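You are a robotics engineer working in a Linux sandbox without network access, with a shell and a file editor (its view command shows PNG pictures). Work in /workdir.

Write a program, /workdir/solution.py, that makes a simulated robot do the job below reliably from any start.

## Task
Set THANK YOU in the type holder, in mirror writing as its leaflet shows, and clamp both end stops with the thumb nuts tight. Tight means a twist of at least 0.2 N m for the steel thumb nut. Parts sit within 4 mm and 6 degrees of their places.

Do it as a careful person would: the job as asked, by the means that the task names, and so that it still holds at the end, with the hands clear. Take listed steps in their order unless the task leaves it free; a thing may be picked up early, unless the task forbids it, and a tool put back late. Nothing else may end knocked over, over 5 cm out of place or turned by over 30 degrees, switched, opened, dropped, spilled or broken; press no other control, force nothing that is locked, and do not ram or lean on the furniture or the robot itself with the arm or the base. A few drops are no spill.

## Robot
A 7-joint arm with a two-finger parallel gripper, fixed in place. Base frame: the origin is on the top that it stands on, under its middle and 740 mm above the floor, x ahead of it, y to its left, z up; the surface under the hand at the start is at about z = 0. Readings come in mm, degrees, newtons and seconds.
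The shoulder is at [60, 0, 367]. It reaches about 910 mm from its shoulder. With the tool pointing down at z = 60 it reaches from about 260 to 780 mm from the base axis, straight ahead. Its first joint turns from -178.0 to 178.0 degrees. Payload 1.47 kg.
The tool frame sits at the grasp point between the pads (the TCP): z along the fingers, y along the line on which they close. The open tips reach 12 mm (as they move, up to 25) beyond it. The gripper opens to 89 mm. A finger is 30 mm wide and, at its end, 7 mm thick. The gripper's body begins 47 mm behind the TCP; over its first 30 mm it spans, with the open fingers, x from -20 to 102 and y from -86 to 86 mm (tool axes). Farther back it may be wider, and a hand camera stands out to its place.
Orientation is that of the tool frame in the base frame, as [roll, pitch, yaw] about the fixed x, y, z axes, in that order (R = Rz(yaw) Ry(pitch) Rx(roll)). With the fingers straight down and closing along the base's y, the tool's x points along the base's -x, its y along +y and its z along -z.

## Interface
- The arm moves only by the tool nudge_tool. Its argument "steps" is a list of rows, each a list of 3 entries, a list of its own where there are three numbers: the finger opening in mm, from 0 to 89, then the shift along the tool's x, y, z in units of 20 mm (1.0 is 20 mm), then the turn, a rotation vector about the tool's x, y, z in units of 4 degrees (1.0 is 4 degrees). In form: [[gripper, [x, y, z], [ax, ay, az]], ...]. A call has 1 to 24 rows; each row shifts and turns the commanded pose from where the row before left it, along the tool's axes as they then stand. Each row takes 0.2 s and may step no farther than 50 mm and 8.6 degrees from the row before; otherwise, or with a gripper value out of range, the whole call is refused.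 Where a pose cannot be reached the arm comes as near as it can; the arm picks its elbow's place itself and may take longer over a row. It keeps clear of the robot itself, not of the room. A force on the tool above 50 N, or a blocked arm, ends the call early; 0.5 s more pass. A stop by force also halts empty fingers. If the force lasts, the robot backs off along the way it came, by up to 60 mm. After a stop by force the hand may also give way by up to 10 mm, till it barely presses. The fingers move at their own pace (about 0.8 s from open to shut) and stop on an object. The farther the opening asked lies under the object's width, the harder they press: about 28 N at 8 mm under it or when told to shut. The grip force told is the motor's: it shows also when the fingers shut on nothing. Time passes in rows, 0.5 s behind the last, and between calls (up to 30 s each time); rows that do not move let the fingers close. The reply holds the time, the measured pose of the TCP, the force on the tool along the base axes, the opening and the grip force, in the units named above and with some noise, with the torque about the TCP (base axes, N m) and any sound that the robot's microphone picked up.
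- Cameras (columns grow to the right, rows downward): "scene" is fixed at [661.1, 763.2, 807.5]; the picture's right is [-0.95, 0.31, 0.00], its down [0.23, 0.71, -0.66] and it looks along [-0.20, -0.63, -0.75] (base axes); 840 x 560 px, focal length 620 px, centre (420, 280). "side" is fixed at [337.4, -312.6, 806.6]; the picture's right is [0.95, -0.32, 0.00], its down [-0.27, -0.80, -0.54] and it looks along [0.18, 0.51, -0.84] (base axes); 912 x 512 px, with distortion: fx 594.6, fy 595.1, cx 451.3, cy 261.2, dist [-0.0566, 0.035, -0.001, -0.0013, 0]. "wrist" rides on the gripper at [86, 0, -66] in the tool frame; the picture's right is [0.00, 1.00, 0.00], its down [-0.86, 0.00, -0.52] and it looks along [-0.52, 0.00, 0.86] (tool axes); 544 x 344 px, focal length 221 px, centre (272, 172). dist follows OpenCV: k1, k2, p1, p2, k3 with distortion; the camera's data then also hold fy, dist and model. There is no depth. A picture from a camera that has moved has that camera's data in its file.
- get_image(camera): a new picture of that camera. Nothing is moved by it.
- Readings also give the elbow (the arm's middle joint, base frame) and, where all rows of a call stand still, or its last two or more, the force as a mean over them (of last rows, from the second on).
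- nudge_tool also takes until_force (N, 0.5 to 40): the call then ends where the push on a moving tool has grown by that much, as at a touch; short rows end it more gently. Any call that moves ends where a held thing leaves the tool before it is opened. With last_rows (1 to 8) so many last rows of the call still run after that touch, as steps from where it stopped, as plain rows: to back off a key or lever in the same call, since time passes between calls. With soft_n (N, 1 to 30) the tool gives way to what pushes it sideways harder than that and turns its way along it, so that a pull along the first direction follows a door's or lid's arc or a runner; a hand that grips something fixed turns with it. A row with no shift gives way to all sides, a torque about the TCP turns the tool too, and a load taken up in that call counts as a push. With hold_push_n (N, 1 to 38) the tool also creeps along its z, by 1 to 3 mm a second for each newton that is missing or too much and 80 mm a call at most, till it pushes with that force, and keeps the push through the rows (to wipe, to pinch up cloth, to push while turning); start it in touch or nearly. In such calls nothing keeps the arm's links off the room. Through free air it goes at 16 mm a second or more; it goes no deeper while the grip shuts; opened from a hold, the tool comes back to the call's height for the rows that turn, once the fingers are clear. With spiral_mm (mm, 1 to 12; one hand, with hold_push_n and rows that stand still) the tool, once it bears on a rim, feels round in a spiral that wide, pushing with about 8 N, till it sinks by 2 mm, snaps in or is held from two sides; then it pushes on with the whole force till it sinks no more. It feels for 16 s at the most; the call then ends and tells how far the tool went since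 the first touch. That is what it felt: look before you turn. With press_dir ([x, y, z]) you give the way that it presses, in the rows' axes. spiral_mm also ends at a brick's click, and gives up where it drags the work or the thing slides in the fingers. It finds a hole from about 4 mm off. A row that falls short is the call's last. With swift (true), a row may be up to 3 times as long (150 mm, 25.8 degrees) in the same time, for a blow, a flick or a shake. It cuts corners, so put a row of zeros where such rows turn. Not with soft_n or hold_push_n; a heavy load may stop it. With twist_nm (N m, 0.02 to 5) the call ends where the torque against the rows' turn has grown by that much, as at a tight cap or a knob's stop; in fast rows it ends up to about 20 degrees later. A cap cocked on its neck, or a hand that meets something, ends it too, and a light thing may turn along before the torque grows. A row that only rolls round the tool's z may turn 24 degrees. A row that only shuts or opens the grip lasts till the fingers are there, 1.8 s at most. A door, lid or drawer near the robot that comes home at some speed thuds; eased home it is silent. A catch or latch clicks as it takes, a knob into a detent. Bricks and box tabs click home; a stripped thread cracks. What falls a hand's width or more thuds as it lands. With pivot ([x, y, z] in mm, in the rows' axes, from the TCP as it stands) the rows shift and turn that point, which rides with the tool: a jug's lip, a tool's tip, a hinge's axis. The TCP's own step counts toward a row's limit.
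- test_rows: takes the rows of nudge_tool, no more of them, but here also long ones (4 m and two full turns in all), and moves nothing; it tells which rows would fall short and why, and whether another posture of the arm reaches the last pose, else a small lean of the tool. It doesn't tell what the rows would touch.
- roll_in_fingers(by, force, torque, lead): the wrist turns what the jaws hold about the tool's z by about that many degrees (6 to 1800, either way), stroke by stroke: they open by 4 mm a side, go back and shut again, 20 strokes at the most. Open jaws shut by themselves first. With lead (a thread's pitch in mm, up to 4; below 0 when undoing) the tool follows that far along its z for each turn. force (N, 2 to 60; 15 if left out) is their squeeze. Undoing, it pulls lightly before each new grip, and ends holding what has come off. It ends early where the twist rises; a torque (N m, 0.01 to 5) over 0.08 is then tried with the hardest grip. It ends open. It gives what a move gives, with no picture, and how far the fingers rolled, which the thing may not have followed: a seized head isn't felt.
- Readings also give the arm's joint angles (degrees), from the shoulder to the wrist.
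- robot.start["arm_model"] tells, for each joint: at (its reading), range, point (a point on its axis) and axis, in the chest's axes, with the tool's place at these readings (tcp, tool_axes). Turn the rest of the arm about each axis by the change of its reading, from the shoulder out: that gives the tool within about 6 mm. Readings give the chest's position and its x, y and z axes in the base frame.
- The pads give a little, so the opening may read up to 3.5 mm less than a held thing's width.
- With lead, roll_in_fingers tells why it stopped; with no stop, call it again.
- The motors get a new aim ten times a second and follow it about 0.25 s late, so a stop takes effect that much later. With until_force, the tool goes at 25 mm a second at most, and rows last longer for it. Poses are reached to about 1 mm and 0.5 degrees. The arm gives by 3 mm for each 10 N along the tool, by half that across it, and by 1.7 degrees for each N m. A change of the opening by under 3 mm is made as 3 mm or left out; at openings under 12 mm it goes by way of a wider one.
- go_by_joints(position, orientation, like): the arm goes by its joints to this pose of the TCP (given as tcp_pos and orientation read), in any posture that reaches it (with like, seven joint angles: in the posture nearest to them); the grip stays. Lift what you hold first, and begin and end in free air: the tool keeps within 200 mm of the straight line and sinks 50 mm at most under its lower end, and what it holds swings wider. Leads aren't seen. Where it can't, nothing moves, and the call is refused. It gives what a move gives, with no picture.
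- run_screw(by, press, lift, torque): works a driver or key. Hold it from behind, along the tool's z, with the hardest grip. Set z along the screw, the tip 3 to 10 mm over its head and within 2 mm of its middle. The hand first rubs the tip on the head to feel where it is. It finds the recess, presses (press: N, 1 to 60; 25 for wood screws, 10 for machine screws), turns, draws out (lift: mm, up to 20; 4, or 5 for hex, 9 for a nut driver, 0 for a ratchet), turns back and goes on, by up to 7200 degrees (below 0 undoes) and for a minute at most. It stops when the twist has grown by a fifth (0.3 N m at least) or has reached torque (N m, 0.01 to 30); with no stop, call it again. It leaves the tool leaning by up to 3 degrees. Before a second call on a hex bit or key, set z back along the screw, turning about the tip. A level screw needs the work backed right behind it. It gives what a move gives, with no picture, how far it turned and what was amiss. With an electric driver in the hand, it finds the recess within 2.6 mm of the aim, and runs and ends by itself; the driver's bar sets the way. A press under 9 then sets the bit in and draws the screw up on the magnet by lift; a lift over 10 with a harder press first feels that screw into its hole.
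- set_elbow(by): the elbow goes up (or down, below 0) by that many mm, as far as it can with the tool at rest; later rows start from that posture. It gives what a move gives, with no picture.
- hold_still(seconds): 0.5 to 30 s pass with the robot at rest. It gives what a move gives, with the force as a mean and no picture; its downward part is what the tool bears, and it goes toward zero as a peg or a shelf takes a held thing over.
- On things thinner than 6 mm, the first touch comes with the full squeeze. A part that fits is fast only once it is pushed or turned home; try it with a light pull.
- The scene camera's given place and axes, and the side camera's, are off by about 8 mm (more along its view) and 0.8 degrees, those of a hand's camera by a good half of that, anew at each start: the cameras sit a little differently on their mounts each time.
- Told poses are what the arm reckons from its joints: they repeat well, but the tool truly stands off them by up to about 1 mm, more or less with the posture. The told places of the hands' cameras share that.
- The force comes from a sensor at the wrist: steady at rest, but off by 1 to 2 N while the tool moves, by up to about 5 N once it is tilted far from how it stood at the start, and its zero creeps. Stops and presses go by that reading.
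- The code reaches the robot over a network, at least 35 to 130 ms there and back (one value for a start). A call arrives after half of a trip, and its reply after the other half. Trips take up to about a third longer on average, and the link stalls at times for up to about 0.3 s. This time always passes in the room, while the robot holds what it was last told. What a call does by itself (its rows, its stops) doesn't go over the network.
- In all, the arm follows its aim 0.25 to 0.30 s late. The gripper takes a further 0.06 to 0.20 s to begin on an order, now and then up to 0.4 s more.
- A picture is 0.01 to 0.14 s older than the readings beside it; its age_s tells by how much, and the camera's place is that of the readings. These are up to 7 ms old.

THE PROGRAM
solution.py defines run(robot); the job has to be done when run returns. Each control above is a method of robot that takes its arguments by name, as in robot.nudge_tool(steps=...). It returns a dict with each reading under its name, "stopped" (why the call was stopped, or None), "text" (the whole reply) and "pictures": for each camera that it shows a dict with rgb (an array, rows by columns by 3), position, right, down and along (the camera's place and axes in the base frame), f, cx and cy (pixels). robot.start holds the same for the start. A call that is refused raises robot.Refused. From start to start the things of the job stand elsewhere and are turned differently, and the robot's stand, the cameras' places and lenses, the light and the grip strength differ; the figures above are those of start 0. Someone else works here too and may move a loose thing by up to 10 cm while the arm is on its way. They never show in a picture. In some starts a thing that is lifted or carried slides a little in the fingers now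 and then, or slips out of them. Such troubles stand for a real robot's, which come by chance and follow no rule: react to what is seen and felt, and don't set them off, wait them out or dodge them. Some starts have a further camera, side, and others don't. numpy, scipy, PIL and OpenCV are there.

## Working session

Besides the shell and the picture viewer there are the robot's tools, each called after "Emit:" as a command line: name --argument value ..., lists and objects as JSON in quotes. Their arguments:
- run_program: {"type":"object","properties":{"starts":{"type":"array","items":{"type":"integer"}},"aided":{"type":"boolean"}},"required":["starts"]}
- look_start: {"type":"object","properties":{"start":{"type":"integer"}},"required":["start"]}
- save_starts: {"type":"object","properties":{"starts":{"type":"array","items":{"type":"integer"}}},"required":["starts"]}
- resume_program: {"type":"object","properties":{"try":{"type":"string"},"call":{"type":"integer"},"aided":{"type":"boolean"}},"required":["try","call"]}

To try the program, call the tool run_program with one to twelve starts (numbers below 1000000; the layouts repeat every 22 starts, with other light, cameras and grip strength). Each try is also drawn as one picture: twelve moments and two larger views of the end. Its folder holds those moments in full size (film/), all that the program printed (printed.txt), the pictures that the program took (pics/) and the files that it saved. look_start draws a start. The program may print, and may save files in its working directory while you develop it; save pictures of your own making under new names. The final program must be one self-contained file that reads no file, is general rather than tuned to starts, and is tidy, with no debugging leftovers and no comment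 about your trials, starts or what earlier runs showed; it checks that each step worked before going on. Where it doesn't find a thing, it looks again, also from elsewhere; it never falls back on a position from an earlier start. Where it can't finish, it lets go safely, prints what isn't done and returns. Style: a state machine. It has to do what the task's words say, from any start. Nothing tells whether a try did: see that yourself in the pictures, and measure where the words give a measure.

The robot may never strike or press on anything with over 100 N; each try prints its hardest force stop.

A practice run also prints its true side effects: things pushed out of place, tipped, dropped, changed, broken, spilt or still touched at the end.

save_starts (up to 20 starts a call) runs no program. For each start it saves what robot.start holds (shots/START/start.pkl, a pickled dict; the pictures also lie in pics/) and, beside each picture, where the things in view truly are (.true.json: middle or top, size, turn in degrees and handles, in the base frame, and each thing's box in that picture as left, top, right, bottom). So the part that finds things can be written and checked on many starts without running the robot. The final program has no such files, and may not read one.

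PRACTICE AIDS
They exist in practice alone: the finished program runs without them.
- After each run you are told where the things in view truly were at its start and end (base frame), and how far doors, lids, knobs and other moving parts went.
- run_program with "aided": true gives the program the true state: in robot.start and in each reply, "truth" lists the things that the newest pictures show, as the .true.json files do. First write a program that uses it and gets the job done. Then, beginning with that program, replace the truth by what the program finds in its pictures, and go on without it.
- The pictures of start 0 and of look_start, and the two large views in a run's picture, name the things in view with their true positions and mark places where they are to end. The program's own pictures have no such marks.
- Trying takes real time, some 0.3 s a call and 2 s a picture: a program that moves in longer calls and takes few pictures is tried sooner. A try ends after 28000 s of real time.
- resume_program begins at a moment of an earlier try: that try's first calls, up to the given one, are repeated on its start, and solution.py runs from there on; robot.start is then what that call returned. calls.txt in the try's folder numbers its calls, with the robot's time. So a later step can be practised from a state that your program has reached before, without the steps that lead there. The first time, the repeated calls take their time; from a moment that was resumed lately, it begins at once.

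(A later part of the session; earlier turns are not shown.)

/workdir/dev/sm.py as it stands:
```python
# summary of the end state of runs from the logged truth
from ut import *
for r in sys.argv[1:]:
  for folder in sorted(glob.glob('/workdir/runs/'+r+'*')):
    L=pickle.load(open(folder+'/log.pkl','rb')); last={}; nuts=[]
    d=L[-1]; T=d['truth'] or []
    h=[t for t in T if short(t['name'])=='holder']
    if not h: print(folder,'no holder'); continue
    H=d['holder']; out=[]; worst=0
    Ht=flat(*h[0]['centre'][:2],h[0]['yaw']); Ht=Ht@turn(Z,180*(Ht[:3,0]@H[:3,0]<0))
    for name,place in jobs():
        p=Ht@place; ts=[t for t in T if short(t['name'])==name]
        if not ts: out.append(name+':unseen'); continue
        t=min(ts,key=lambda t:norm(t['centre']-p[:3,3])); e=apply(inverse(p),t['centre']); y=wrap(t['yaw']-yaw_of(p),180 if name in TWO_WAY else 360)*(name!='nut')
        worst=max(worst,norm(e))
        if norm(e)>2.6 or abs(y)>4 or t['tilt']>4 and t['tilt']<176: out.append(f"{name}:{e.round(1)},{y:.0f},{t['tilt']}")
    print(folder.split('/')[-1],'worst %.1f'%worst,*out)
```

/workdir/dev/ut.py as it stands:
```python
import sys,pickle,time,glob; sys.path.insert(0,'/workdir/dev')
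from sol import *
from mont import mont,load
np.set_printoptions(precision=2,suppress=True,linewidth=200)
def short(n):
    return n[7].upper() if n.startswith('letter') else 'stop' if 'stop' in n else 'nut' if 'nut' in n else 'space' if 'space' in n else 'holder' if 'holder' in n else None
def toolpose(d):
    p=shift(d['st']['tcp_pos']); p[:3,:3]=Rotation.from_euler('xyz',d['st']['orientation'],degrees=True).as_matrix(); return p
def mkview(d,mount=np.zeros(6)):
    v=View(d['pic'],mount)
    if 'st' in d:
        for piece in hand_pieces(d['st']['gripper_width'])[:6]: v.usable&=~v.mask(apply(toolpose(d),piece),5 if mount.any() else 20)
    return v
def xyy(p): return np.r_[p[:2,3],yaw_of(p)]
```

Emit:
run_program --starts '[66,67,68,69,70,71,72,73,74,75,76,77]' --aided true

```text
start 66: the program ran to its end; ended at 1102 s after 662 calls; force stops 0; side effects: none; picture: runs/040_start66/film.png
truly, at the start (base frame, mm): type holder middle [488.0, 149.0, 19.0], turned -135.0 degrees; letter t type middle [531.0, 395.0, 12.0], turned -9.0 degrees; letter h type middle [483.0, 33.0, 12.0], turned -2.0 degrees; letter a type middle [734.0, 136.0, 12.0], turned -179.0 degrees; letter n type middle [380.0, -83.0, 12.0], turned -70.0 degrees; letter k type middle [759.0, 396.0, 12.0], turned 148.0 degrees; brass space middle [468.0, -121.0, 10.0], turned -105.0 degrees; letter y type middle [394.0, 149.0, 12.0], turned -142.0 degrees; letter o type middle [246.0, 58.0, 12.0], turned 156.0 degrees; letter u type middle [473.0, 246.0, 12.0], turned 45.0 degrees; black end stop middle [560.0, 92.0, 8.0], turned -41.0 degrees; black end stop middle [539.0, 12.0, 8.0], turned 38.0 degrees; steel thumb nut middle [635.0, 235.0, 7.0], turned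 177.0 degrees; steel thumb nut middle [441.0, -9.0, 7.0], turned 17.0 degrees; letter v type middle [276.0, -7.0, 12.0], turned -135.0 degrees; type leaflet middle [705.0, -102.0, 133.0], turned -133.0 degrees
truly, at the end (base frame, mm): type holder middle [488.0, 148.0, 19.0], turned -135.0 degrees; letter t type middle [536.0, 196.0, 32.0], turned 45.0 degrees; letter h type middle [525.0, 185.0, 32.0], turned 45.0 degrees; letter a type middle [513.0, 173.0, 32.0], turned 45.0 degrees; letter n type middle [500.0, 160.0, 32.0], turned 45.0 degrees; letter k type middle [488.0, 149.0, 32.0], turned 45.0 degrees; brass space middle [476.0, 137.0, 30.0], turned 45.0 degrees; letter y type middle [465.0, 126.0, 32.0], turned 45.0 degrees; letter o type middle [453.0, 113.0, 32.0], turned -135.0 degrees; letter u type middle [440.0, 100.0, 32.0], turned 45.0 degrees; black end stop middle [561.0, 221.0, 19.0], turned 45.0 degrees; black end stop middle [415.0, 76.0, 19.0], turned -135.0 degrees; steel thumb nut middle [569.0, 229.0, 33.0], turned -121.0 degrees; steel thumb nut middle [407.0, 67.0, 33.0], turned -175.0 degrees; letter v type middle [276.0, -7.0, 12.0], turned -135.0 degrees; letter e type middle [696.0, 315.0, 12.0], turned -132.0 degrees
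THANK YOU is set and both end stops are clamped.
0 T slipped out of fingers; 0 T has slid in fingers; 5 space slipped out of fingers; 9 stop slipped out of fingers; 11 nut has slid in fingers; 11 nut was not found; 12 nut was not found

start 67: the program ran to its end; ended at 806 s after 520 calls; force stops 0; side effects: none; picture: runs/040_start67/film.png
truly, at the start (base frame, mm): type holder middle [198.0, 399.0, 19.0], turned 159.0 degrees; letter t type middle [243.0, 769.0, 12.0], turned 120.0 degrees; letter h type middle [317.0, 259.0, 12.0], turned -16.0 degrees; letter a type middle [282.0, 521.0, 12.0], turned 146.0 degrees; letter n type middle [343.0, 120.0, 12.0], turned 137.0 degrees; letter k type middle [176.0, 513.0, 12.0], turned -74.0 degrees; brass space middle [250.0, 221.0, 10.0], turned 172.0 degrees; letter y type middle [88.0, 519.0, 12.0], turned 141.0 degrees; letter o type middle [235.0, 144.0, 12.0], turned 4.0 degrees; letter u type middle [275.0, 670.0, 12.0], turned -103.0 degrees; black end stop middle [163.0, 730.0, 8.0], turned -119.0 degrees; black end stop middle [165.0, 150.0, 8.0], turned -132.0 degrees; steel thumb nut middle [382.0, 706.0, 7.0], turned 70.0 degrees; steel thumb nut middle [426.0, 110.0, 7.0], turned 57.0 degrees
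truly, at the end (base frame, mm): type holder middle [198.0, 398.0, 19.0], turned 159.0 degrees; letter t type middle [134.0, 424.0, 32.0], turned 159.0 degrees; letter h type middle [150.0, 418.0, 32.0], turned 159.0 degrees; letter a type middle [166.0, 411.0, 32.0], turned 159.0 degrees; letter n type middle [181.0, 405.0, 32.0], turned -21.0 degrees; letter k type middle [197.0, 398.0, 32.0], turned 159.0 degrees; brass space middle [212.0, 393.0, 30.0], turned -21.0 degrees; letter y type middle [227.0, 387.0, 32.0], turned 159.0 degrees; letter o type middle [244.0, 380.0, 32.0], turned -22.0 degrees; letter u type middle [260.0, 374.0, 32.0], turned 159.0 degrees; black end stop middle [293.0, 361.0, 19.0], turned -21.0 degrees; black end stop middle [102.0, 436.0, 19.0], turned 159.0 degrees; steel thumb nut middle [305.0, 356.0, 33.0], turned 9.0 degrees; steel thumb nut middle [91.0, 440.0, 33.0], turned -127.0 degrees; letter e type middle [270.0, 615.0, 12.0], turned -87.0 degrees; letter v type middle [200.0, 90.0, 12.0], turned -90.0 degrees
THANK YOU is set and both end stops are clamped.
0 fingers shut on nothing in place

start 68: the program ran to its end; ended at 756 s after 503 calls; force stops 0; side effects: none; picture: runs/040_start68/film.png
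truly, at the start (base frame, mm): type holder middle [123.0, 350.0, 19.0], turned -30.0 degrees; letter t type middle [186.0, 510.0, 12.0], turned 154.0 degrees; letter h type middle [174.0, 22.0, 12.0], turned 58.0 degrees; letter a type middle [258.0, 739.0, 12.0], turned 129.0 degrees; letter n type middle [317.0, 188.0, 12.0], turned -163.0 degrees; letter k type middle [155.0, 633.0, 12.0], turned 70.0 degrees; brass space middle [301.0, 102.0, 10.0], turned 109.0 degrees; letter y type middle [415.0, 605.0, 12.0], turned 83.0 degrees; letter o type middle [239.0, 190.0, 12.0], turned -97.0 degrees; letter u type middle [287.0, 383.0, 12.0], turned -172.0 degrees; black end stop middle [390.0, 362.0, 8.0], turned -9.0 degrees; black end stop middle [381.0, 228.0, 8.0], turned -20.0 degrees; steel thumb nut middle [348.0, 452.0, 7.0], turned 51.0 degrees; steel thumb nut middle [381.0, 116.0, 7.0], turned 69.0 degrees
truly, at the end (base frame, mm): type holder middle [123.0, 350.0, 19.0], turned -30.0 degrees; letter t type middle [64.0, 383.0, 32.0], turned 150.0 degrees; letter h type middle [79.0, 375.0, 32.0], turned 150.0 degrees; letter a type middle [94.0, 367.0, 32.0], turned 150.0 degrees; letter n type middle [109.0, 358.0, 32.0], turned -30.0 degrees; letter k type middle [123.0, 350.0, 32.0], turned 150.0 degrees; brass space middle [137.0, 342.0, 30.0], turned -30.0 degrees; letter y type middle [151.0, 334.0, 32.0], turned 150.0 degrees; letter o type middle [167.0, 325.0, 32.0], turned 150.0 degrees; letter u type middle [182.0, 316.0, 32.0], turned 150.0 degrees; black end stop middle [33.0, 401.0, 19.0], turned 150.0 degrees; black end stop middle [213.0, 299.0, 19.0], turned -29.0 degrees; steel thumb nut middle [23.0, 407.0, 33.0], turned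 -142.0 degrees; steel thumb nut middle [223.0, 293.0, 33.0], turned 119.0 degrees; letter v type middle [200.0, 90.0, 12.0], turned -90.0 degrees; letter e type middle [270.0, 615.0, 12.0], turned -87.0 degrees
THANK YOU is set and both end stops are clamped.
1 H slipped out of fingers

start 69: the program ran to its end; ended at 1009 s after 677 calls; force stops 0; side effects: none; picture: runs/040_start69/film.png
truly, at the start (base frame, mm): type holder middle [190.0, 350.0, 19.0], turned -90.0 degrees; letter t type middle [91.0, 392.0, 12.0], turned 174.0 degrees; letter h type middle [101.0, 249.0, 12.0], turned -169.0 degrees; letter a type middle [250.0, 566.0, 12.0], turned 126.0 degrees; letter n type middle [298.0, 36.0, 12.0], turned 110.0 degrees; letter k type middle [321.0, 598.0, 12.0], turned 60.0 degrees; brass space middle [411.0, 37.0, 10.0], turned 2.0 degrees; letter y type middle [69.0, 749.0, 12.0], turned 32.0 degrees; letter o type middle [274.0, 128.0, 12.0], turned -160.0 degrees; letter u type middle [274.0, 676.0, 12.0], turned -91.0 degrees; black end stop middle [291.0, 467.0, 8.0], turned -61.0 degrees; black end stop middle [226.0, 95.0, 8.0], turned -79.0 degrees; steel thumb nut middle [392.0, 717.0, 7.0], turned 36.0 degrees; steel thumb nut middle [317.0, 245.0, 7.0], turned -17.0 degrees; type leaflet middle [498.0, 330.0, 133.0], turned -92.0 degrees; stamped proof lid middle [540.0, -20.0, 13.0], turned -96.0 degrees
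truly, at the end (base frame, mm): type holder middle [205.0, 349.0, 19.0], turned -85.0 degrees; letter t type middle [199.0, 416.0, 32.0], turned 95.0 degrees; letter h type middle [200.0, 400.0, 32.0], turned 95.0 degrees; letter a type middle [202.0, 382.0, 32.0], turned 95.0 degrees; letter n type middle [204.0, 365.0, 32.0], turned -85.0 degrees; letter k type middle [206.0, 348.0, 32.0], turned 95.0 degrees; brass space middle [207.0, 333.0, 30.0], turned 95.0 degrees; letter y type middle [208.0, 317.0, 32.0], turned 96.0 degrees; letter o type middle [210.0, 299.0, 32.0], turned -85.0 degrees; letter u type middle [212.0, 281.0, 32.0], turned 95.0 degrees; black end stop middle [196.0, 451.0, 19.0], turned 96.0 degrees; black end stop middle [215.0, 246.0, 19.0], turned -84.0 degrees; steel thumb nut middle [216.0, 234.0, 33.0], turned 149.0 degrees; steel thumb nut middle [194.0, 463.0, 33.0], turned 129.0 degrees; letter v type middle [150.0, 90.0, 12.0], turned -90.0 degrees; letter e type middle [220.0, 615.0, 12.0], turned -87.0 degrees
THANK YOU is set and both end stops are clamped.
0 holder stands in way of ; 1 H slipped out of fingers; 3 N has slid in fingers; 6 Y has slid in fingers; 12 nut slipped out of fingers; 12 nut is no longer where it was s; 12 nut was not found

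start 70: the program ran to its end; ended at 678 s after 466 calls; force stops 0; side effects: none; picture: runs/040_start70/film.png
truly, at the start (base frame, mm): type holder middle [240.0, -141.0, 19.0], turned -114.0 degrees; letter t type middle [553.0, -315.0, 12.0], turned 108.0 degrees; letter h type middle [-69.0, -313.0, 12.0], turned 145.0 degrees; letter a type middle [580.0, -454.0, 12.0], turned 75.0 degrees; letter n type middle [-103.0, -439.0, 12.0], turned 71.0 degrees; letter k type middle [471.0, -305.0, 12.0], turned 121.0 degrees; brass space middle [20.0, -309.0, 10.0], turned -138.0 degrees; letter y type middle [557.0, -106.0, 12.0], turned -99.0 degrees; letter o type middle [64.0, -343.0, 12.0], turned -29.0 degrees; letter u type middle [478.0, -257.0, 12.0], turned -90.0 degrees; black end stop middle [295.0, -366.0, 8.0], turned 102.0 degrees; black end stop middle [-166.0, -315.0, 8.0], turned -90.0 degrees; steel thumb nut middle [58.0, -223.0, 7.0], turned -44.0 degrees; steel thumb nut middle [-17.0, -252.0, 7.0], turned 19.0 degrees; letter e type middle [515.0, -270.0, 12.0], turned -177.0 degrees
truly, at the end (base frame, mm): type holder middle [239.0, -141.0, 19.0], turned -114.0 degrees; letter t type middle [267.0, -79.0, 32.0], turned 66.0 degrees; letter h type middle [260.0, -94.0, 32.0], turned 66.0 degrees; letter a type middle [253.0, -110.0, 32.0], turned 66.0 degrees; letter n type middle [247.0, -125.0, 32.0], turned -114.0 degrees; letter k type middle [240.0, -141.0, 32.0], turned 66.0 degrees; brass space middle [233.0, -155.0, 30.0], turned 66.0 degrees; letter y type middle [227.0, -170.0, 32.0], turned 66.0 degrees; letter o type middle [220.0, -186.0, 32.0], turned -114.0 degrees; letter u type middle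 [213.0, -203.0, 32.0], turned 66.0 degrees; black end stop middle [280.0, -47.0, 19.0], turned 66.0 degrees; black end stop middle [199.0, -235.0, 19.0], turned -114.0 degrees; steel thumb nut middle [285.0, -36.0, 33.0], turned 163.0 degrees; steel thumb nut middle [194.0, -246.0, 33.0], turned -108.0 degrees; letter v type middle [-10.0, -200.0, 12.0], turned 180.0 degrees; letter e type middle [515.0, -270.0, 12.0], turned -177.0 degrees
THANK YOU is set and both end stops are clamped.

start 71: the program ran to its end; ended at 803 s after 539 calls; force stops 0; side effects: none; picture: runs/040_start71/film.png
truly, at the start (base frame, mm): type holder middle [358.0, 41.0, 19.0], turned -143.0 degrees; letter t type middle [324.0, 213.0, 12.0], turned 165.0 degrees; letter h type middle [188.0, -146.0, 12.0], turned 171.0 degrees; letter a type middle [504.0, 263.0, 12.0], turned -18.0 degrees; letter n type middle [162.0, -290.0, 12.0], turned 33.0 degrees; letter k type middle [354.0, 248.0, 12.0], turned -47.0 degrees; brass space middle [209.0, 116.0, 10.0], turned 27.0 degrees; letter y type middle [191.0, 34.0, 12.0], turned -26.0 degrees; letter o type middle [259.0, -171.0, 12.0], turned 24.0 degrees; letter u type middle [438.0, -58.0, 12.0], turned 139.0 degrees; black end stop middle [462.0, 14.0, 8.0], turned 69.0 degrees; black end stop middle [339.0, -245.0, 8.0], turned -109.0 degrees; steel thumb nut middle [357.0, 348.0, 7.0], turned -169.0 degrees; steel thumb nut middle [188.0, -252.0, 7.0], turned 49.0 degrees
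truly, at the end (base frame, mm): type holder middle [366.0, 27.0, 19.0], turned -138.0 degrees; letter t type middle [417.0, 72.0, 32.0], turned 42.0 degrees; letter h type middle [404.0, 61.0, 32.0], turned 42.0 degrees; letter a type middle [392.0, 49.0, 32.0], turned 42.0 degrees; letter n type middle [379.0, 38.0, 32.0], turned 42.0 degrees; letter k type middle [366.0, 26.0, 32.0], turned 42.0 degrees; brass space middle [354.0, 16.0, 30.0], turned 42.0 degrees; letter y type middle [343.0, 6.0, 32.0], turned 42.0 degrees; letter o type middle [329.0, -6.0, 32.0], turned 42.0 degrees; letter u type middle [316.0, -18.0, 32.0], turned 42.0 degrees; black end stop middle [442.0, 95.0, 19.0], turned 42.0 degrees; black end stop middle [289.0, -42.0, 19.0], turned -138.0 degrees; steel thumb nut middle [280.0, -50.0, 33.0], turned 73.0 degrees; steel thumb nut middle [452.0, 103.0, 33.0], turned -103.0 degrees; letter v type middle [134.0, -78.0, 12.0], turned -135.0 degrees; type leaflet middle [620.0, -111.0, 133.0], turned -139.0 degrees
THANK YOU is set and both end stops are clamped.
0 holder stands in way of ; 7 O is no longer where it was seen; rather V <134.6 -77.8 11.5|-135.9> 0.3

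start 72: the program ran to its end; ended at 835 s after 546 calls; force stops 0; side effects: none; picture: runs/040_start72/film.png
truly, at the start (base frame, mm): type holder middle [88.0, 366.0, 19.0], turned -6.0 degrees; letter t type middle [133.0, 495.0, 12.0], turned 78.0 degrees; letter h type middle [389.0, 132.0, 12.0], turned -27.0 degrees; letter a type middle [195.0, 475.0, 12.0], turned 45.0 degrees; letter n type middle [224.0, 171.0, 12.0], turned 114.0 degrees; letter k type middle [215.0, 724.0, 12.0], turned -132.0 degrees; brass space middle [137.0, 224.0, 10.0], turned 123.0 degrees; letter y type middle [347.0, 494.0, 12.0], turned 65.0 degrees; letter o type middle [298.0, 379.0, 12.0], turned -35.0 degrees; letter u type middle [26.0, 665.0, 12.0], turned 110.0 degrees; black end stop middle [276.0, 589.0, 8.0], turned -103.0 degrees; black end stop middle [334.0, 285.0, 8.0], turned 145.0 degrees; steel thumb nut middle [102.0, 636.0, 7.0], turned -122.0 degrees; steel thumb nut middle [243.0, 225.0, 7.0], turned 112.0 degrees; type leaflet middle [514.0, 405.0, 133.0], turned -93.0 degrees; letter e type middle [220.0, 665.0, 12.0], turned -87.0 degrees
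truly, at the end (base frame, mm): type holder middle [88.0, 365.0, 19.0], turned -6.0 degrees; letter t type middle [20.0, 373.0, 32.0], turned 174.0 degrees; letter h type middle [37.0, 371.0, 32.0], turned 174.0 degrees; letter a type middle [54.0, 369.0, 32.0], turned 174.0 degrees; letter n type middle [71.0, 367.0, 32.0], turned -6.0 degrees; letter k type middle [88.0, 366.0, 32.0], turned 174.0 degrees; brass space middle [104.0, 363.0, 30.0], turned 174.0 degrees; letter y type middle [119.0, 362.0, 32.0], turned 174.0 degrees; letter o type middle [137.0, 360.0, 32.0], turned 174.0 degrees; letter u type middle [154.0, 358.0, 32.0], turned 174.0 degrees; black end stop middle [190.0, 354.0, 19.0], turned -6.0 degrees; black end stop middle [-14.0, 377.0, 19.0], turned 174.0 degrees; steel thumb nut middle [202.0, 353.0, 33.0], turned 41.0 degrees; steel thumb nut middle [-26.0, 378.0, 33.0], turned 125.0 degrees; letter v type middle [150.0, 140.0, 12.0], turned -90.0 degrees; letter r type middle [220.0, 80.0, 12.0], turned -90.0 degrees
THANK YOU is set and both end stops are clamped.
3 N slipped out of fingers

start 73: the program ran to its end; ended at 833 s after 537 calls; force stops 0; side effects: none; picture: runs/040_start73/film.png
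truly, at the start (base frame, mm): type holder middle [108.0, 438.0, 19.0], turned -80.0 degrees; letter t type middle [354.0, 493.0, 12.0], turned 135.0 degrees; letter h type middle [376.0, 3.0, 12.0], turned -12.0 degrees; letter a type middle [412.0, 149.0, 12.0], turned -45.0 degrees; letter n type middle [286.0, 4.0, 12.0], turned -168.0 degrees; letter k type middle [454.0, 571.0, 12.0], turned 82.0 degrees; brass space middle [253.0, 234.0, 10.0], turned 121.0 degrees; letter y type middle [272.0, 702.0, 12.0], turned 108.0 degrees; letter o type middle [358.0, 73.0, 12.0], turned 167.0 degrees; letter u type middle [258.0, 315.0, 12.0], turned 35.0 degrees; black end stop middle [371.0, 309.0, 8.0], turned 170.0 degrees; black end stop middle [300.0, 68.0, 8.0], turned 78.0 degrees; steel thumb nut middle [309.0, 389.0, 7.0], turned 111.0 degrees; steel thumb nut middle [404.0, -122.0, 7.0], turned 180.0 degrees; letter e type middle [270.0, 515.0, 12.0], turned -87.0 degrees
truly, at the end (base frame, mm): type holder middle [108.0, 438.0, 19.0], turned -80.0 degrees; letter t type middle [96.0, 506.0, 32.0], turned 100.0 degrees; letter h type middle [99.0, 489.0, 32.0], turned 100.0 degrees; letter a type middle [102.0, 472.0, 32.0], turned 100.0 degrees; letter n type middle [105.0, 455.0, 32.0], turned 100.0 degrees; letter k type middle [108.0, 439.0, 32.0], turned 100.0 degrees; brass space middle [111.0, 423.0, 30.0], turned 100.0 degrees; letter y type middle [113.0, 407.0, 32.0], turned 100.0 degrees; letter o type middle [116.0, 390.0, 32.0], turned -80.0 degrees; letter u type middle [120.0, 373.0, 32.0], turned 100.0 degrees; black end stop middle [90.0, 540.0, 19.0], turned 100.0 degrees; black end stop middle [126.0, 337.0, 19.0], turned -80.0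 degrees; steel thumb nut middle [88.0, 551.0, 33.0], turned -106.0 degrees; steel thumb nut middle [128.0, 325.0, 33.0], turned -180.0 degrees; letter e type middle [270.0, 515.0, 12.0], turned -87.0 degrees
THANK YOU is set and both end stops are clamped.
2 A slipped out of fingers; 7 O has slid in fingers

start 74: the program ran to its end; ended at 806 s after 534 calls; force stops 0; side effects: none; picture: runs/040_start74/film.png
truly, at the start (base frame, mm): type holder middle [222.0, 350.0, 19.0], turned 85.0 degrees; letter t type middle [269.0, 627.0, 12.0], turned 126.0 degrees; letter h type middle [373.0, 426.0, 12.0], turned 25.0 degrees; letter a type middle [305.0, 495.0, 12.0], turned -49.0 degrees; letter n type middle [187.0, 30.0, 12.0], turned 102.0 degrees; letter k type middle [233.0, 749.0, 12.0], turned 123.0 degrees; brass space middle [361.0, 185.0, 10.0], turned 111.0 degrees; letter y type middle [23.0, 562.0, 12.0], turned -86.0 degrees; letter o type middle [313.0, 240.0, 12.0], turned 63.0 degrees; letter u type middle [421.0, 710.0, 12.0], turned -134.0 degrees; black end stop middle [361.0, 516.0, 8.0], turned -47.0 degrees; black end stop middle [331.0, 316.0, 8.0], turned 30.0 degrees; steel thumb nut middle [293.0, 674.0, 7.0], turned -73.0 degrees; steel thumb nut middle [305.0, 153.0, 7.0], turned 160.0 degrees; type leaflet middle [517.0, 427.0, 133.0], turned -91.0 degrees; stamped proof lid middle [540.0, 30.0, 13.0], turned -96.0 degrees
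truly, at the end (base frame, mm): type holder middle [222.0, 350.0, 19.0], turned 85.0 degrees; letter t type middle [228.0, 418.0, 32.0], turned 85.0 degrees; letter h type middle [227.0, 402.0, 32.0], turned 85.0 degrees; letter a type middle [225.0, 385.0, 32.0], turned 85.0 degrees; letter n type middle [224.0, 367.0, 32.0], turned -95.0 degrees; letter k type middle [222.0, 350.0, 32.0], turned 85.0 degrees; brass space middle [221.0, 334.0, 30.0], turned 85.0 degrees; letter y type middle [220.0, 319.0, 32.0], turned 85.0 degrees; letter o type middle [218.0, 301.0, 32.0], turned 85.0 degrees; letter u type middle [216.0, 284.0, 32.0], turned 85.0 degrees; black end stop middle [213.0, 248.0, 19.0], turned -95.0 degrees; black end stop middle [231.0, 452.0, 19.0], turned 85.0 degrees; steel thumb nut middle [213.0, 236.0, 33.0], turned -177.0 degrees; steel thumb nut middle [232.0, 464.0, 33.0], turned -59.0 degrees; letter v type middle [150.0, 140.0, 12.0], turned -90.0 degrees; letter r type middle [220.0, 80.0, 12.0], turned -90.0 degrees
THANK YOU is set and both end stops are clamped.
2 fingers shut on nothing in place

start 75: the program ran to its end; ended at 826 s after 577 calls; force stops 0; side effects: none; picture: runs/040_start75/film.png
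truly, at the start (base frame, mm): type holder middle [245.0, 318.0, 19.0], turned 85.0 degrees; letter t type middle [144.0, 434.0, 12.0], turned 113.0 degrees; letter h type middle [347.0, -21.0, 12.0], turned -156.0 degrees; letter a type middle [210.0, 490.0, 12.0], turned -136.0 degrees; letter n type middle [313.0, 19.0, 12.0], turned 73.0 degrees; letter k type middle [137.0, 277.0, 12.0], turned 159.0 degrees; brass space middle [355.0, 246.0, 10.0], turned -109.0 degrees; letter y type middle [81.0, 342.0, 12.0], turned 127.0 degrees; letter o type middle [379.0, 305.0, 12.0], turned -20.0 degrees; letter u type middle [395.0, 552.0, 12.0], turned 127.0 degrees; black end stop middle [355.0, 424.0, 8.0], turned -142.0 degrees; black end stop middle [323.0, 157.0, 8.0], turned 90.0 degrees; steel thumb nut middle [127.0, 380.0, 7.0], turned -114.0 degrees; steel thumb nut middle [394.0, 149.0, 7.0], turned 58.0 degrees; type leaflet middle [570.0, 273.0, 133.0], turned -89.0 degrees; letter e type middle [270.0, 565.0, 12.0], turned -87.0 degrees
truly, at the end (base frame, mm): type holder middle [245.0, 318.0, 19.0], turned 85.0 degrees; letter t type middle [251.0, 385.0, 32.0], turned 85.0 degrees; letter h type middle [249.0, 369.0, 32.0], turned 85.0 degrees; letter a type middle [247.0, 352.0, 32.0], turned 85.0 degrees; letter n type middle [247.0, 335.0, 32.0], turned 85.0 degrees; letter k type middle [245.0, 318.0, 32.0], turned 85.0 degrees; brass space middle [244.0, 302.0, 30.0], turned -95.0 degrees; letter y type middle [243.0, 286.0, 32.0], turned 85.0 degrees; letter o type middle [241.0, 269.0, 32.0], turned 85.0 degrees; letter u type middle [240.0, 251.0, 32.0], turned 85.0 degrees; black end stop middle [253.0, 421.0, 19.0], turned 86.0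 degrees; black end stop middle [237.0, 215.0, 19.0], turned -95.0 degrees; steel thumb nut middle [236.0, 204.0, 33.0], turned 144.0 degrees; steel thumb nut middle [254.0, 432.0, 33.0], turned -138.0 degrees; letter e type middle [270.0, 565.0, 12.0], turned -87.0 degrees; letter v type middle [200.0, 40.0, 12.0], turned -90.0 degrees
THANK YOU is set and both end stops are clamped.
6 Y slipped out of fingers; 6 Y slipped out of fingers; 10 stop slipped out of fingers

start 76: the program ran to its end; ended at 903 s after 604 calls; force stops 0; side effects: none; picture: runs/040_start76/film.png
truly, at the start (base frame, mm): type holder middle [240.0, 300.0, 19.0], turned -90.0 degrees; letter t type middle [356.0, 245.0, 12.0], turned -111.0 degrees; letter h type middle [324.0, 307.0, 12.0], turned -16.0 degrees; letter a type middle [114.0, 479.0, 12.0], turned -78.0 degrees; letter n type middle [326.0, 154.0, 12.0], turned -155.0 degrees; letter k type middle [413.0, 585.0, 12.0], turned 106.0 degrees; brass space middle [411.0, 194.0, 10.0], turned -10.0 degrees; letter y type middle [166.0, 504.0, 12.0], turned -167.0 degrees; letter o type middle [481.0, 22.0, 12.0], turned -103.0 degrees; letter u type middle [304.0, 522.0, 12.0], turned -168.0 degrees; black end stop middle [312.0, 459.0, 8.0], turned -3.0 degrees; black end stop middle [386.0, 339.0, 8.0], turned 37.0 degrees; steel thumb nut middle [404.0, 435.0, 7.0], turned -129.0 degrees; steel thumb nut middle [401.0, 35.0, 7.0], turned 94.0 degrees; letter r type middle [270.0, -20.0, 12.0], turned -90.0 degrees; letter v type middle [200.0, 40.0, 12.0], turned -90.0 degrees
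truly, at the end (base frame, mm): type holder middle [240.0, 300.0, 19.0], turned -90.0 degrees; letter t type middle [240.0, 369.0, 32.0], turned 90.0 degrees; letter h type middle [240.0, 352.0, 32.0], turned 90.0 degrees; letter a type middle [240.0, 335.0, 32.0], turned 90.0 degrees; letter n type middle [240.0, 318.0, 32.0], turned -90.0 degrees; letter k type middle [240.0, 301.0, 32.0], turned 90.0 degrees; brass space middle [240.0, 285.0, 30.0], turned 90.0 degrees; letter y type middle [240.0, 269.0, 32.0], turned 90.0 degrees; letter o type middle [240.0, 251.0, 32.0], turned 91.0 degrees; letter u type middle [240.0, 234.0, 32.0], turned 90.0 degrees; black end stop middle [240.0, 197.0, 19.0], turned -90.0 degrees; black end stop middle [240.0, 403.0, 19.0], turned 90.0 degrees; steel thumb nut middle [240.0, 185.0, 33.0], turned -86.0 degrees; steel thumb nut middle [240.0, 415.0, 33.0], turned -97.0 degrees; letter v type middle [200.0, 40.0, 12.0], turned -90.0 degrees; letter e type middle [270.0, 565.0, 12.0], turned -87.0 degrees
THANK YOU is set and both end stops are clamped.
1 H slipped out of fingers; 1 H slipped out of fingers; 6 Y slipped out of fingers; 10 stop has moved; 12 nut slipped out of fingers

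start 77: the program ran to its end; ended at 1116 s after 719 calls; force stops 0; side effects: none; picture: runs/040_start77/film.png
truly, at the start (base frame, mm): type holder middle [346.0, 78.0, 19.0], turned -135.0 degrees; letter t type middle [529.0, 194.0, 12.0], turned 170.0 degrees; letter h type middle [160.0, -47.0, 12.0], turned 134.0 degrees; letter a type middle [582.0, 153.0, 12.0], turned 30.0 degrees; letter n type middle [333.0, -201.0, 12.0], turned 86.0 degrees; letter k type middle [527.0, 334.0, 12.0], turned -24.0 degrees; brass space middle [208.0, 76.0, 10.0], turned -134.0 degrees; letter y type middle [496.0, 299.0, 12.0], turned 4.0 degrees; letter o type middle [419.0, 39.0, 12.0], turned 125.0 degrees; letter u type middle [499.0, 79.0, 12.0], turned -58.0 degrees; black end stop middle [655.0, 268.0, 8.0], turned 142.0 degrees; black end stop middle [369.0, -142.0, 8.0], turned 30.0 degrees; steel thumb nut middle [411.0, 314.0, 7.0], turned 117.0 degrees; steel thumb nut middle [343.0, -53.0, 7.0], turned 162.0 degrees; letter e type middle [555.0, 244.0, 12.0], turned -132.0 degrees
truly, at the end (base frame, mm): type holder middle [357.0, 65.0, 19.0], turned -130.0 degrees; letter t type middle [401.0, 118.0, 32.0], turned 50.0 degrees; letter h type middle [390.0, 105.0, 32.0], turned 50.0 degrees; letter a type middle [379.0, 92.0, 32.0], turned 50.0 degrees; letter n type middle [369.0, 78.0, 32.0], turned -130.0 degrees; letter k type middle [358.0, 65.0, 32.0], turned 50.0 degrees; brass space middle [348.0, 53.0, 30.0], turned 50.0 degrees; letter y type middle [337.0, 42.0, 32.0], turned 50.0 degrees; letter o type middle [326.0, 28.0, 32.0], turned 50.0 degrees; letter u type middle [315.0, 14.0, 32.0], turned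 50.0 degrees; black end stop middle [292.0, -14.0, 19.0], turned -130.0 degrees; black end stop middle [423.0, 144.0, 19.0], turned 50.0 degrees; steel thumb nut middle [284.0, -23.0, 33.0], turned 37.0 degrees; steel thumb nut middle [431.0, 153.0, 33.0], turned -98.0 degrees; letter v type middle [134.0, -78.0, 12.0], turned -135.0 degrees; letter e type middle [555.0, 244.0, 12.0], turned -132.0 degrees
THANK YOU is set and both end stops are clamped.
0 holder stands in way of ; 0 fingers shut on nothing in place; 5 space slipped out of fingers; 5 fingers shut on nothing in place; 6 Y slipped out of fingers; 6 Y has slid in fingers; 6 Y slipped out of fingers; 10 stop slipped out of fingers; 10 stop slipped out of fingers
```

```bash
cd /workdir; for s in 66 69; do echo == $s; grep -n "" runs/040_start$s/dbg.txt | sed -n '/! 1[12] the nut/,$p' | grep "!\|put\|height\|measured\|gripped\|strokes" | cut -c1-130 | head -32; done; python3 dev/sm.py 040 | cut -c1-150
```

```text
== 66
447:! 11 the nut has slid in the fingers
450:  put <575.6 325.6 9.7|164.8> [-0.00 -0.00 1.00]
458:! examined nut <575.8 325.2 5.2|-77.6> [0.06 0.00 1.00] 0.41 3
459:! examined nut <575.7 325.1 5.2|-83.4> [0.07 -0.00 1.00] 0.40 3
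461:! 11 the nut was not found
467:  measured 0.38 <0.1 -0.1 0.0|0.0> True 42.00 0
470:  gripped -0.10 0.32 [-0.19 0.01 0.00]
482:  strokes 10
491:  height -1.01
516:! examined nut <575.7 325.1 5.1|-136.7> [0.03 0.00 1.00] 0.33 3
517:! examined nut <575.7 325.1 5.1|-136.1> [0.03 0.00 1.00] 0.33 3
522:! examined nut <445.4 102.1 13.0|0.0> [-1.00 0.00 -0.00] 0.99 3
527:! examined nut <500.0 186.9 6.5|-52.2> [-0.00 -0.00 1.00] 0.97 3
531:! examined nut <588.0 -290.9 74.8|-133.9> [0.98 0.00 -0.20] 0.57 2
536:! examined nut <411.9 70.7 13.0|0.0> [-1.00 0.00 0.00] 0.98 3
541:! examined nut <427.8 82.3 13.0|-1.2> [1.00 -0.00 -0.00] 0.99 3
546:! examined nut <433.4 57.3 13.0|110.5> [1.00 -0.00 -0.00] 0.99 3
551:! examined nut <398.1 93.4 13.0|0.0> [-1.00 0.00 -0.00] 0.97 3
553:! 12 the nut was not found
575:  measured 0.42 <-0.2 0.3 0.0|0.0> True 42.00 0
578:  gripped -0.10 0.49 [0.04 -0.20 0.00]
588:  strokes 10
595:  height -0.71
== 69
468:! 12 the nut lies awkwardly
471:  put <325.1 550.8 7.1|0.1> [-0.00 0.00 1.00]
479:! examined nut <323.4 551.0 6.5|-11.6> [-0.00 -0.00 1.00] 0.40 3
485:  measured 0.31 <1.3 0.1 0.0|-0.0> True 42.00 0
488:  gripped 0.50 0.31 [-0.54 -0.09 0.00]
492:! 12 the nut slipped out of the fingers
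502:! examined nut <329.7 442.3 34.9|-3.2> [0.19 -0.00 -0.98] 0.46 3
503:! examined nut <309.2 454.3 6.5|0.0> [0.00 0.00 1.00] 0.16 3
520:  measured 0.90 <-0.1 -2.2 0.0|0.0> True 42.00 0
521:! 12 the nut is no longer where it was seen
533:! examined nut <248.4 523.1 5.6|156.9> [0.02 -0.00 1.00] 0.21 3
534:! examined nut <248.4 523.1 5.6|161.0> [0.02 -0.00 1.00] 0.21 3
536:! 12 the nut was not found
546:  measured 0.29 <0.4 -0.2 0.0|0.0> True 42.00 0
549:  gripped 0.10 0.39 [-0.56 0.18 0.00]
559:  strokes 10
570:  height -0.11
040_start66 worst 1.5
040_start67 worst 2.3
040_start68 worst 1.2
040_start69 worst 1.6
040_start70 worst 1.8
040_start71 worst 1.4
040_start72 worst 1.5
040_start73 worst 1.8
040_start74 worst 1.6
040_start75 worst 1.3
040_start76 worst 1.8
040_start77 worst 2.1
```

```bash
cd /workdir/dev; wc -l src/*.py; cat src/55_fallen.py
```

```text
   88 src/10_geometry.py
   85 src/20_parts.py
  134 src/30_arm.py
  130 src/40_view.py
  131 src/45_holder.py
  202 src/50_shapes.py
   63 src/55_fallen.py
  178 src/60_robot.py
  183 src/65_room.py
  189 src/70_plans.py
  541 src/80_job.py
 1924 total
def lying(name, pose):
    """The pose tipped onto the nearest face, on the table."""
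    axis = abs(pose[2, :3]).argmax()
    up = pose[:3, axis] * np.sign(pose[2, axis])
    level = shift(pose[:2, 3], SIZES[name][axis] / 2)
    level[:3, :3] = Rotation.align_vectors([Z], [up])[0].as_matrix() @ pose[:3, :3]
    return level


def tumbled(pose, values):
    """The pose shifted, and turned about its middle, by six values."""
    moved = shift(pose[:3, 3] + values[:3])
    moved[:3, :3] = Rotation.from_rotvec(4 * values[3:], degrees=True).as_matrix() @ pose[:3, :3]
    return moved


def turned_over(pose, rotations):
    for rotation in rotations.as_matrix():
        other = pose.copy()
        other[:3, :3] = pose[:3, :3] @ rotation
        yield other


def locate(patches, name, spot):
    """The misfit and the pose of a part that lies near a point, any way up."""
    def best(poses, count):
        return sorted(poses, key=lambda pose: misfit(patches, name, pose))[:count]

    def refined(poses, rounds):
        found = [fit(patches, name, functools.partial(tumbled, pose), 6, rounds) for pose in poses]
        return sorted(found, key=lambda entry: entry[0])

    def guesses(point):
        level = [spun(pose, yaw) for pose in turned_over(shift(point), quarter_turns) for yaw in range(0, 90, 15)]
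        return best(level, 5) + best(turned_over(shift(point), Rotation.random(200, random_state=1)), 3)

    quarter_turns = Rotation.create_group("O")
    found = refined(guesses(spot), 5)
    found = refined([found[0][1], *guesses(found[0][1][:3, 3])], 5)
    found = refined(turned_over(found[0][1], quarter_turns), 2)
    score, pose = refined([pose for _, pose in found[:4]], 8)[0]
    rests = []
    if name == "nut":
        # It is round, so its y may as well be level; and it shows so little contrast that all its rests are tried.
        pose = pose @ turn(Z, np.degrees(np.arctan2(pose[2, 1], pose[2, 0])))
        on_rim = (lying(name, flat(*pose[:2, 3], yaw) @ turn(Y, 90)) for yaw in range(0, 360, 15))
        rests = [rest @ turn(X, flip) for rest in [flat(*pose[:2, 3]), *best(on_rim, 3)] for flip in (0, 180)]
    level_score, level = min((settle(patches, name, lying(name, rest)) for rest in [pose, *rests]),
                             key=lambda entry: entry[0])
    if level_score < 1.12 * score or norm(turn_between(pose, level)) < 10 and abs(pose - level)[2, 3] < 4:
        score, pose = level_score, level
    return score, pose @ turn(X, 180 * (name in EITHER_WAY_UP and pose[2, 2] < 0))


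def has_slid(before, pixels, after):
    """True if the edges within these pixels have moved between two pictures from the hand."""
    first, second = (np.sqrt(norm(cv2.Sobel(cv2.GaussianBlur(np.sqrt(view.rgb), (0, 0), 0.8), cv2.CV_32F, 0, 1), axis=2))
                     for view in (before, after))
    rows, columns = np.nonzero(pixels & before.usable)
    match = {by: np.corrcoef(first[rows, columns], second[rows + by, columns])[0, 1] for by in range(-15, 16)}
    moved = max(match, key=match.get)
    dbg('  slide', moved, match[moved])  #D
    return abs(moved) > 1 or match[moved] < 0.5
```

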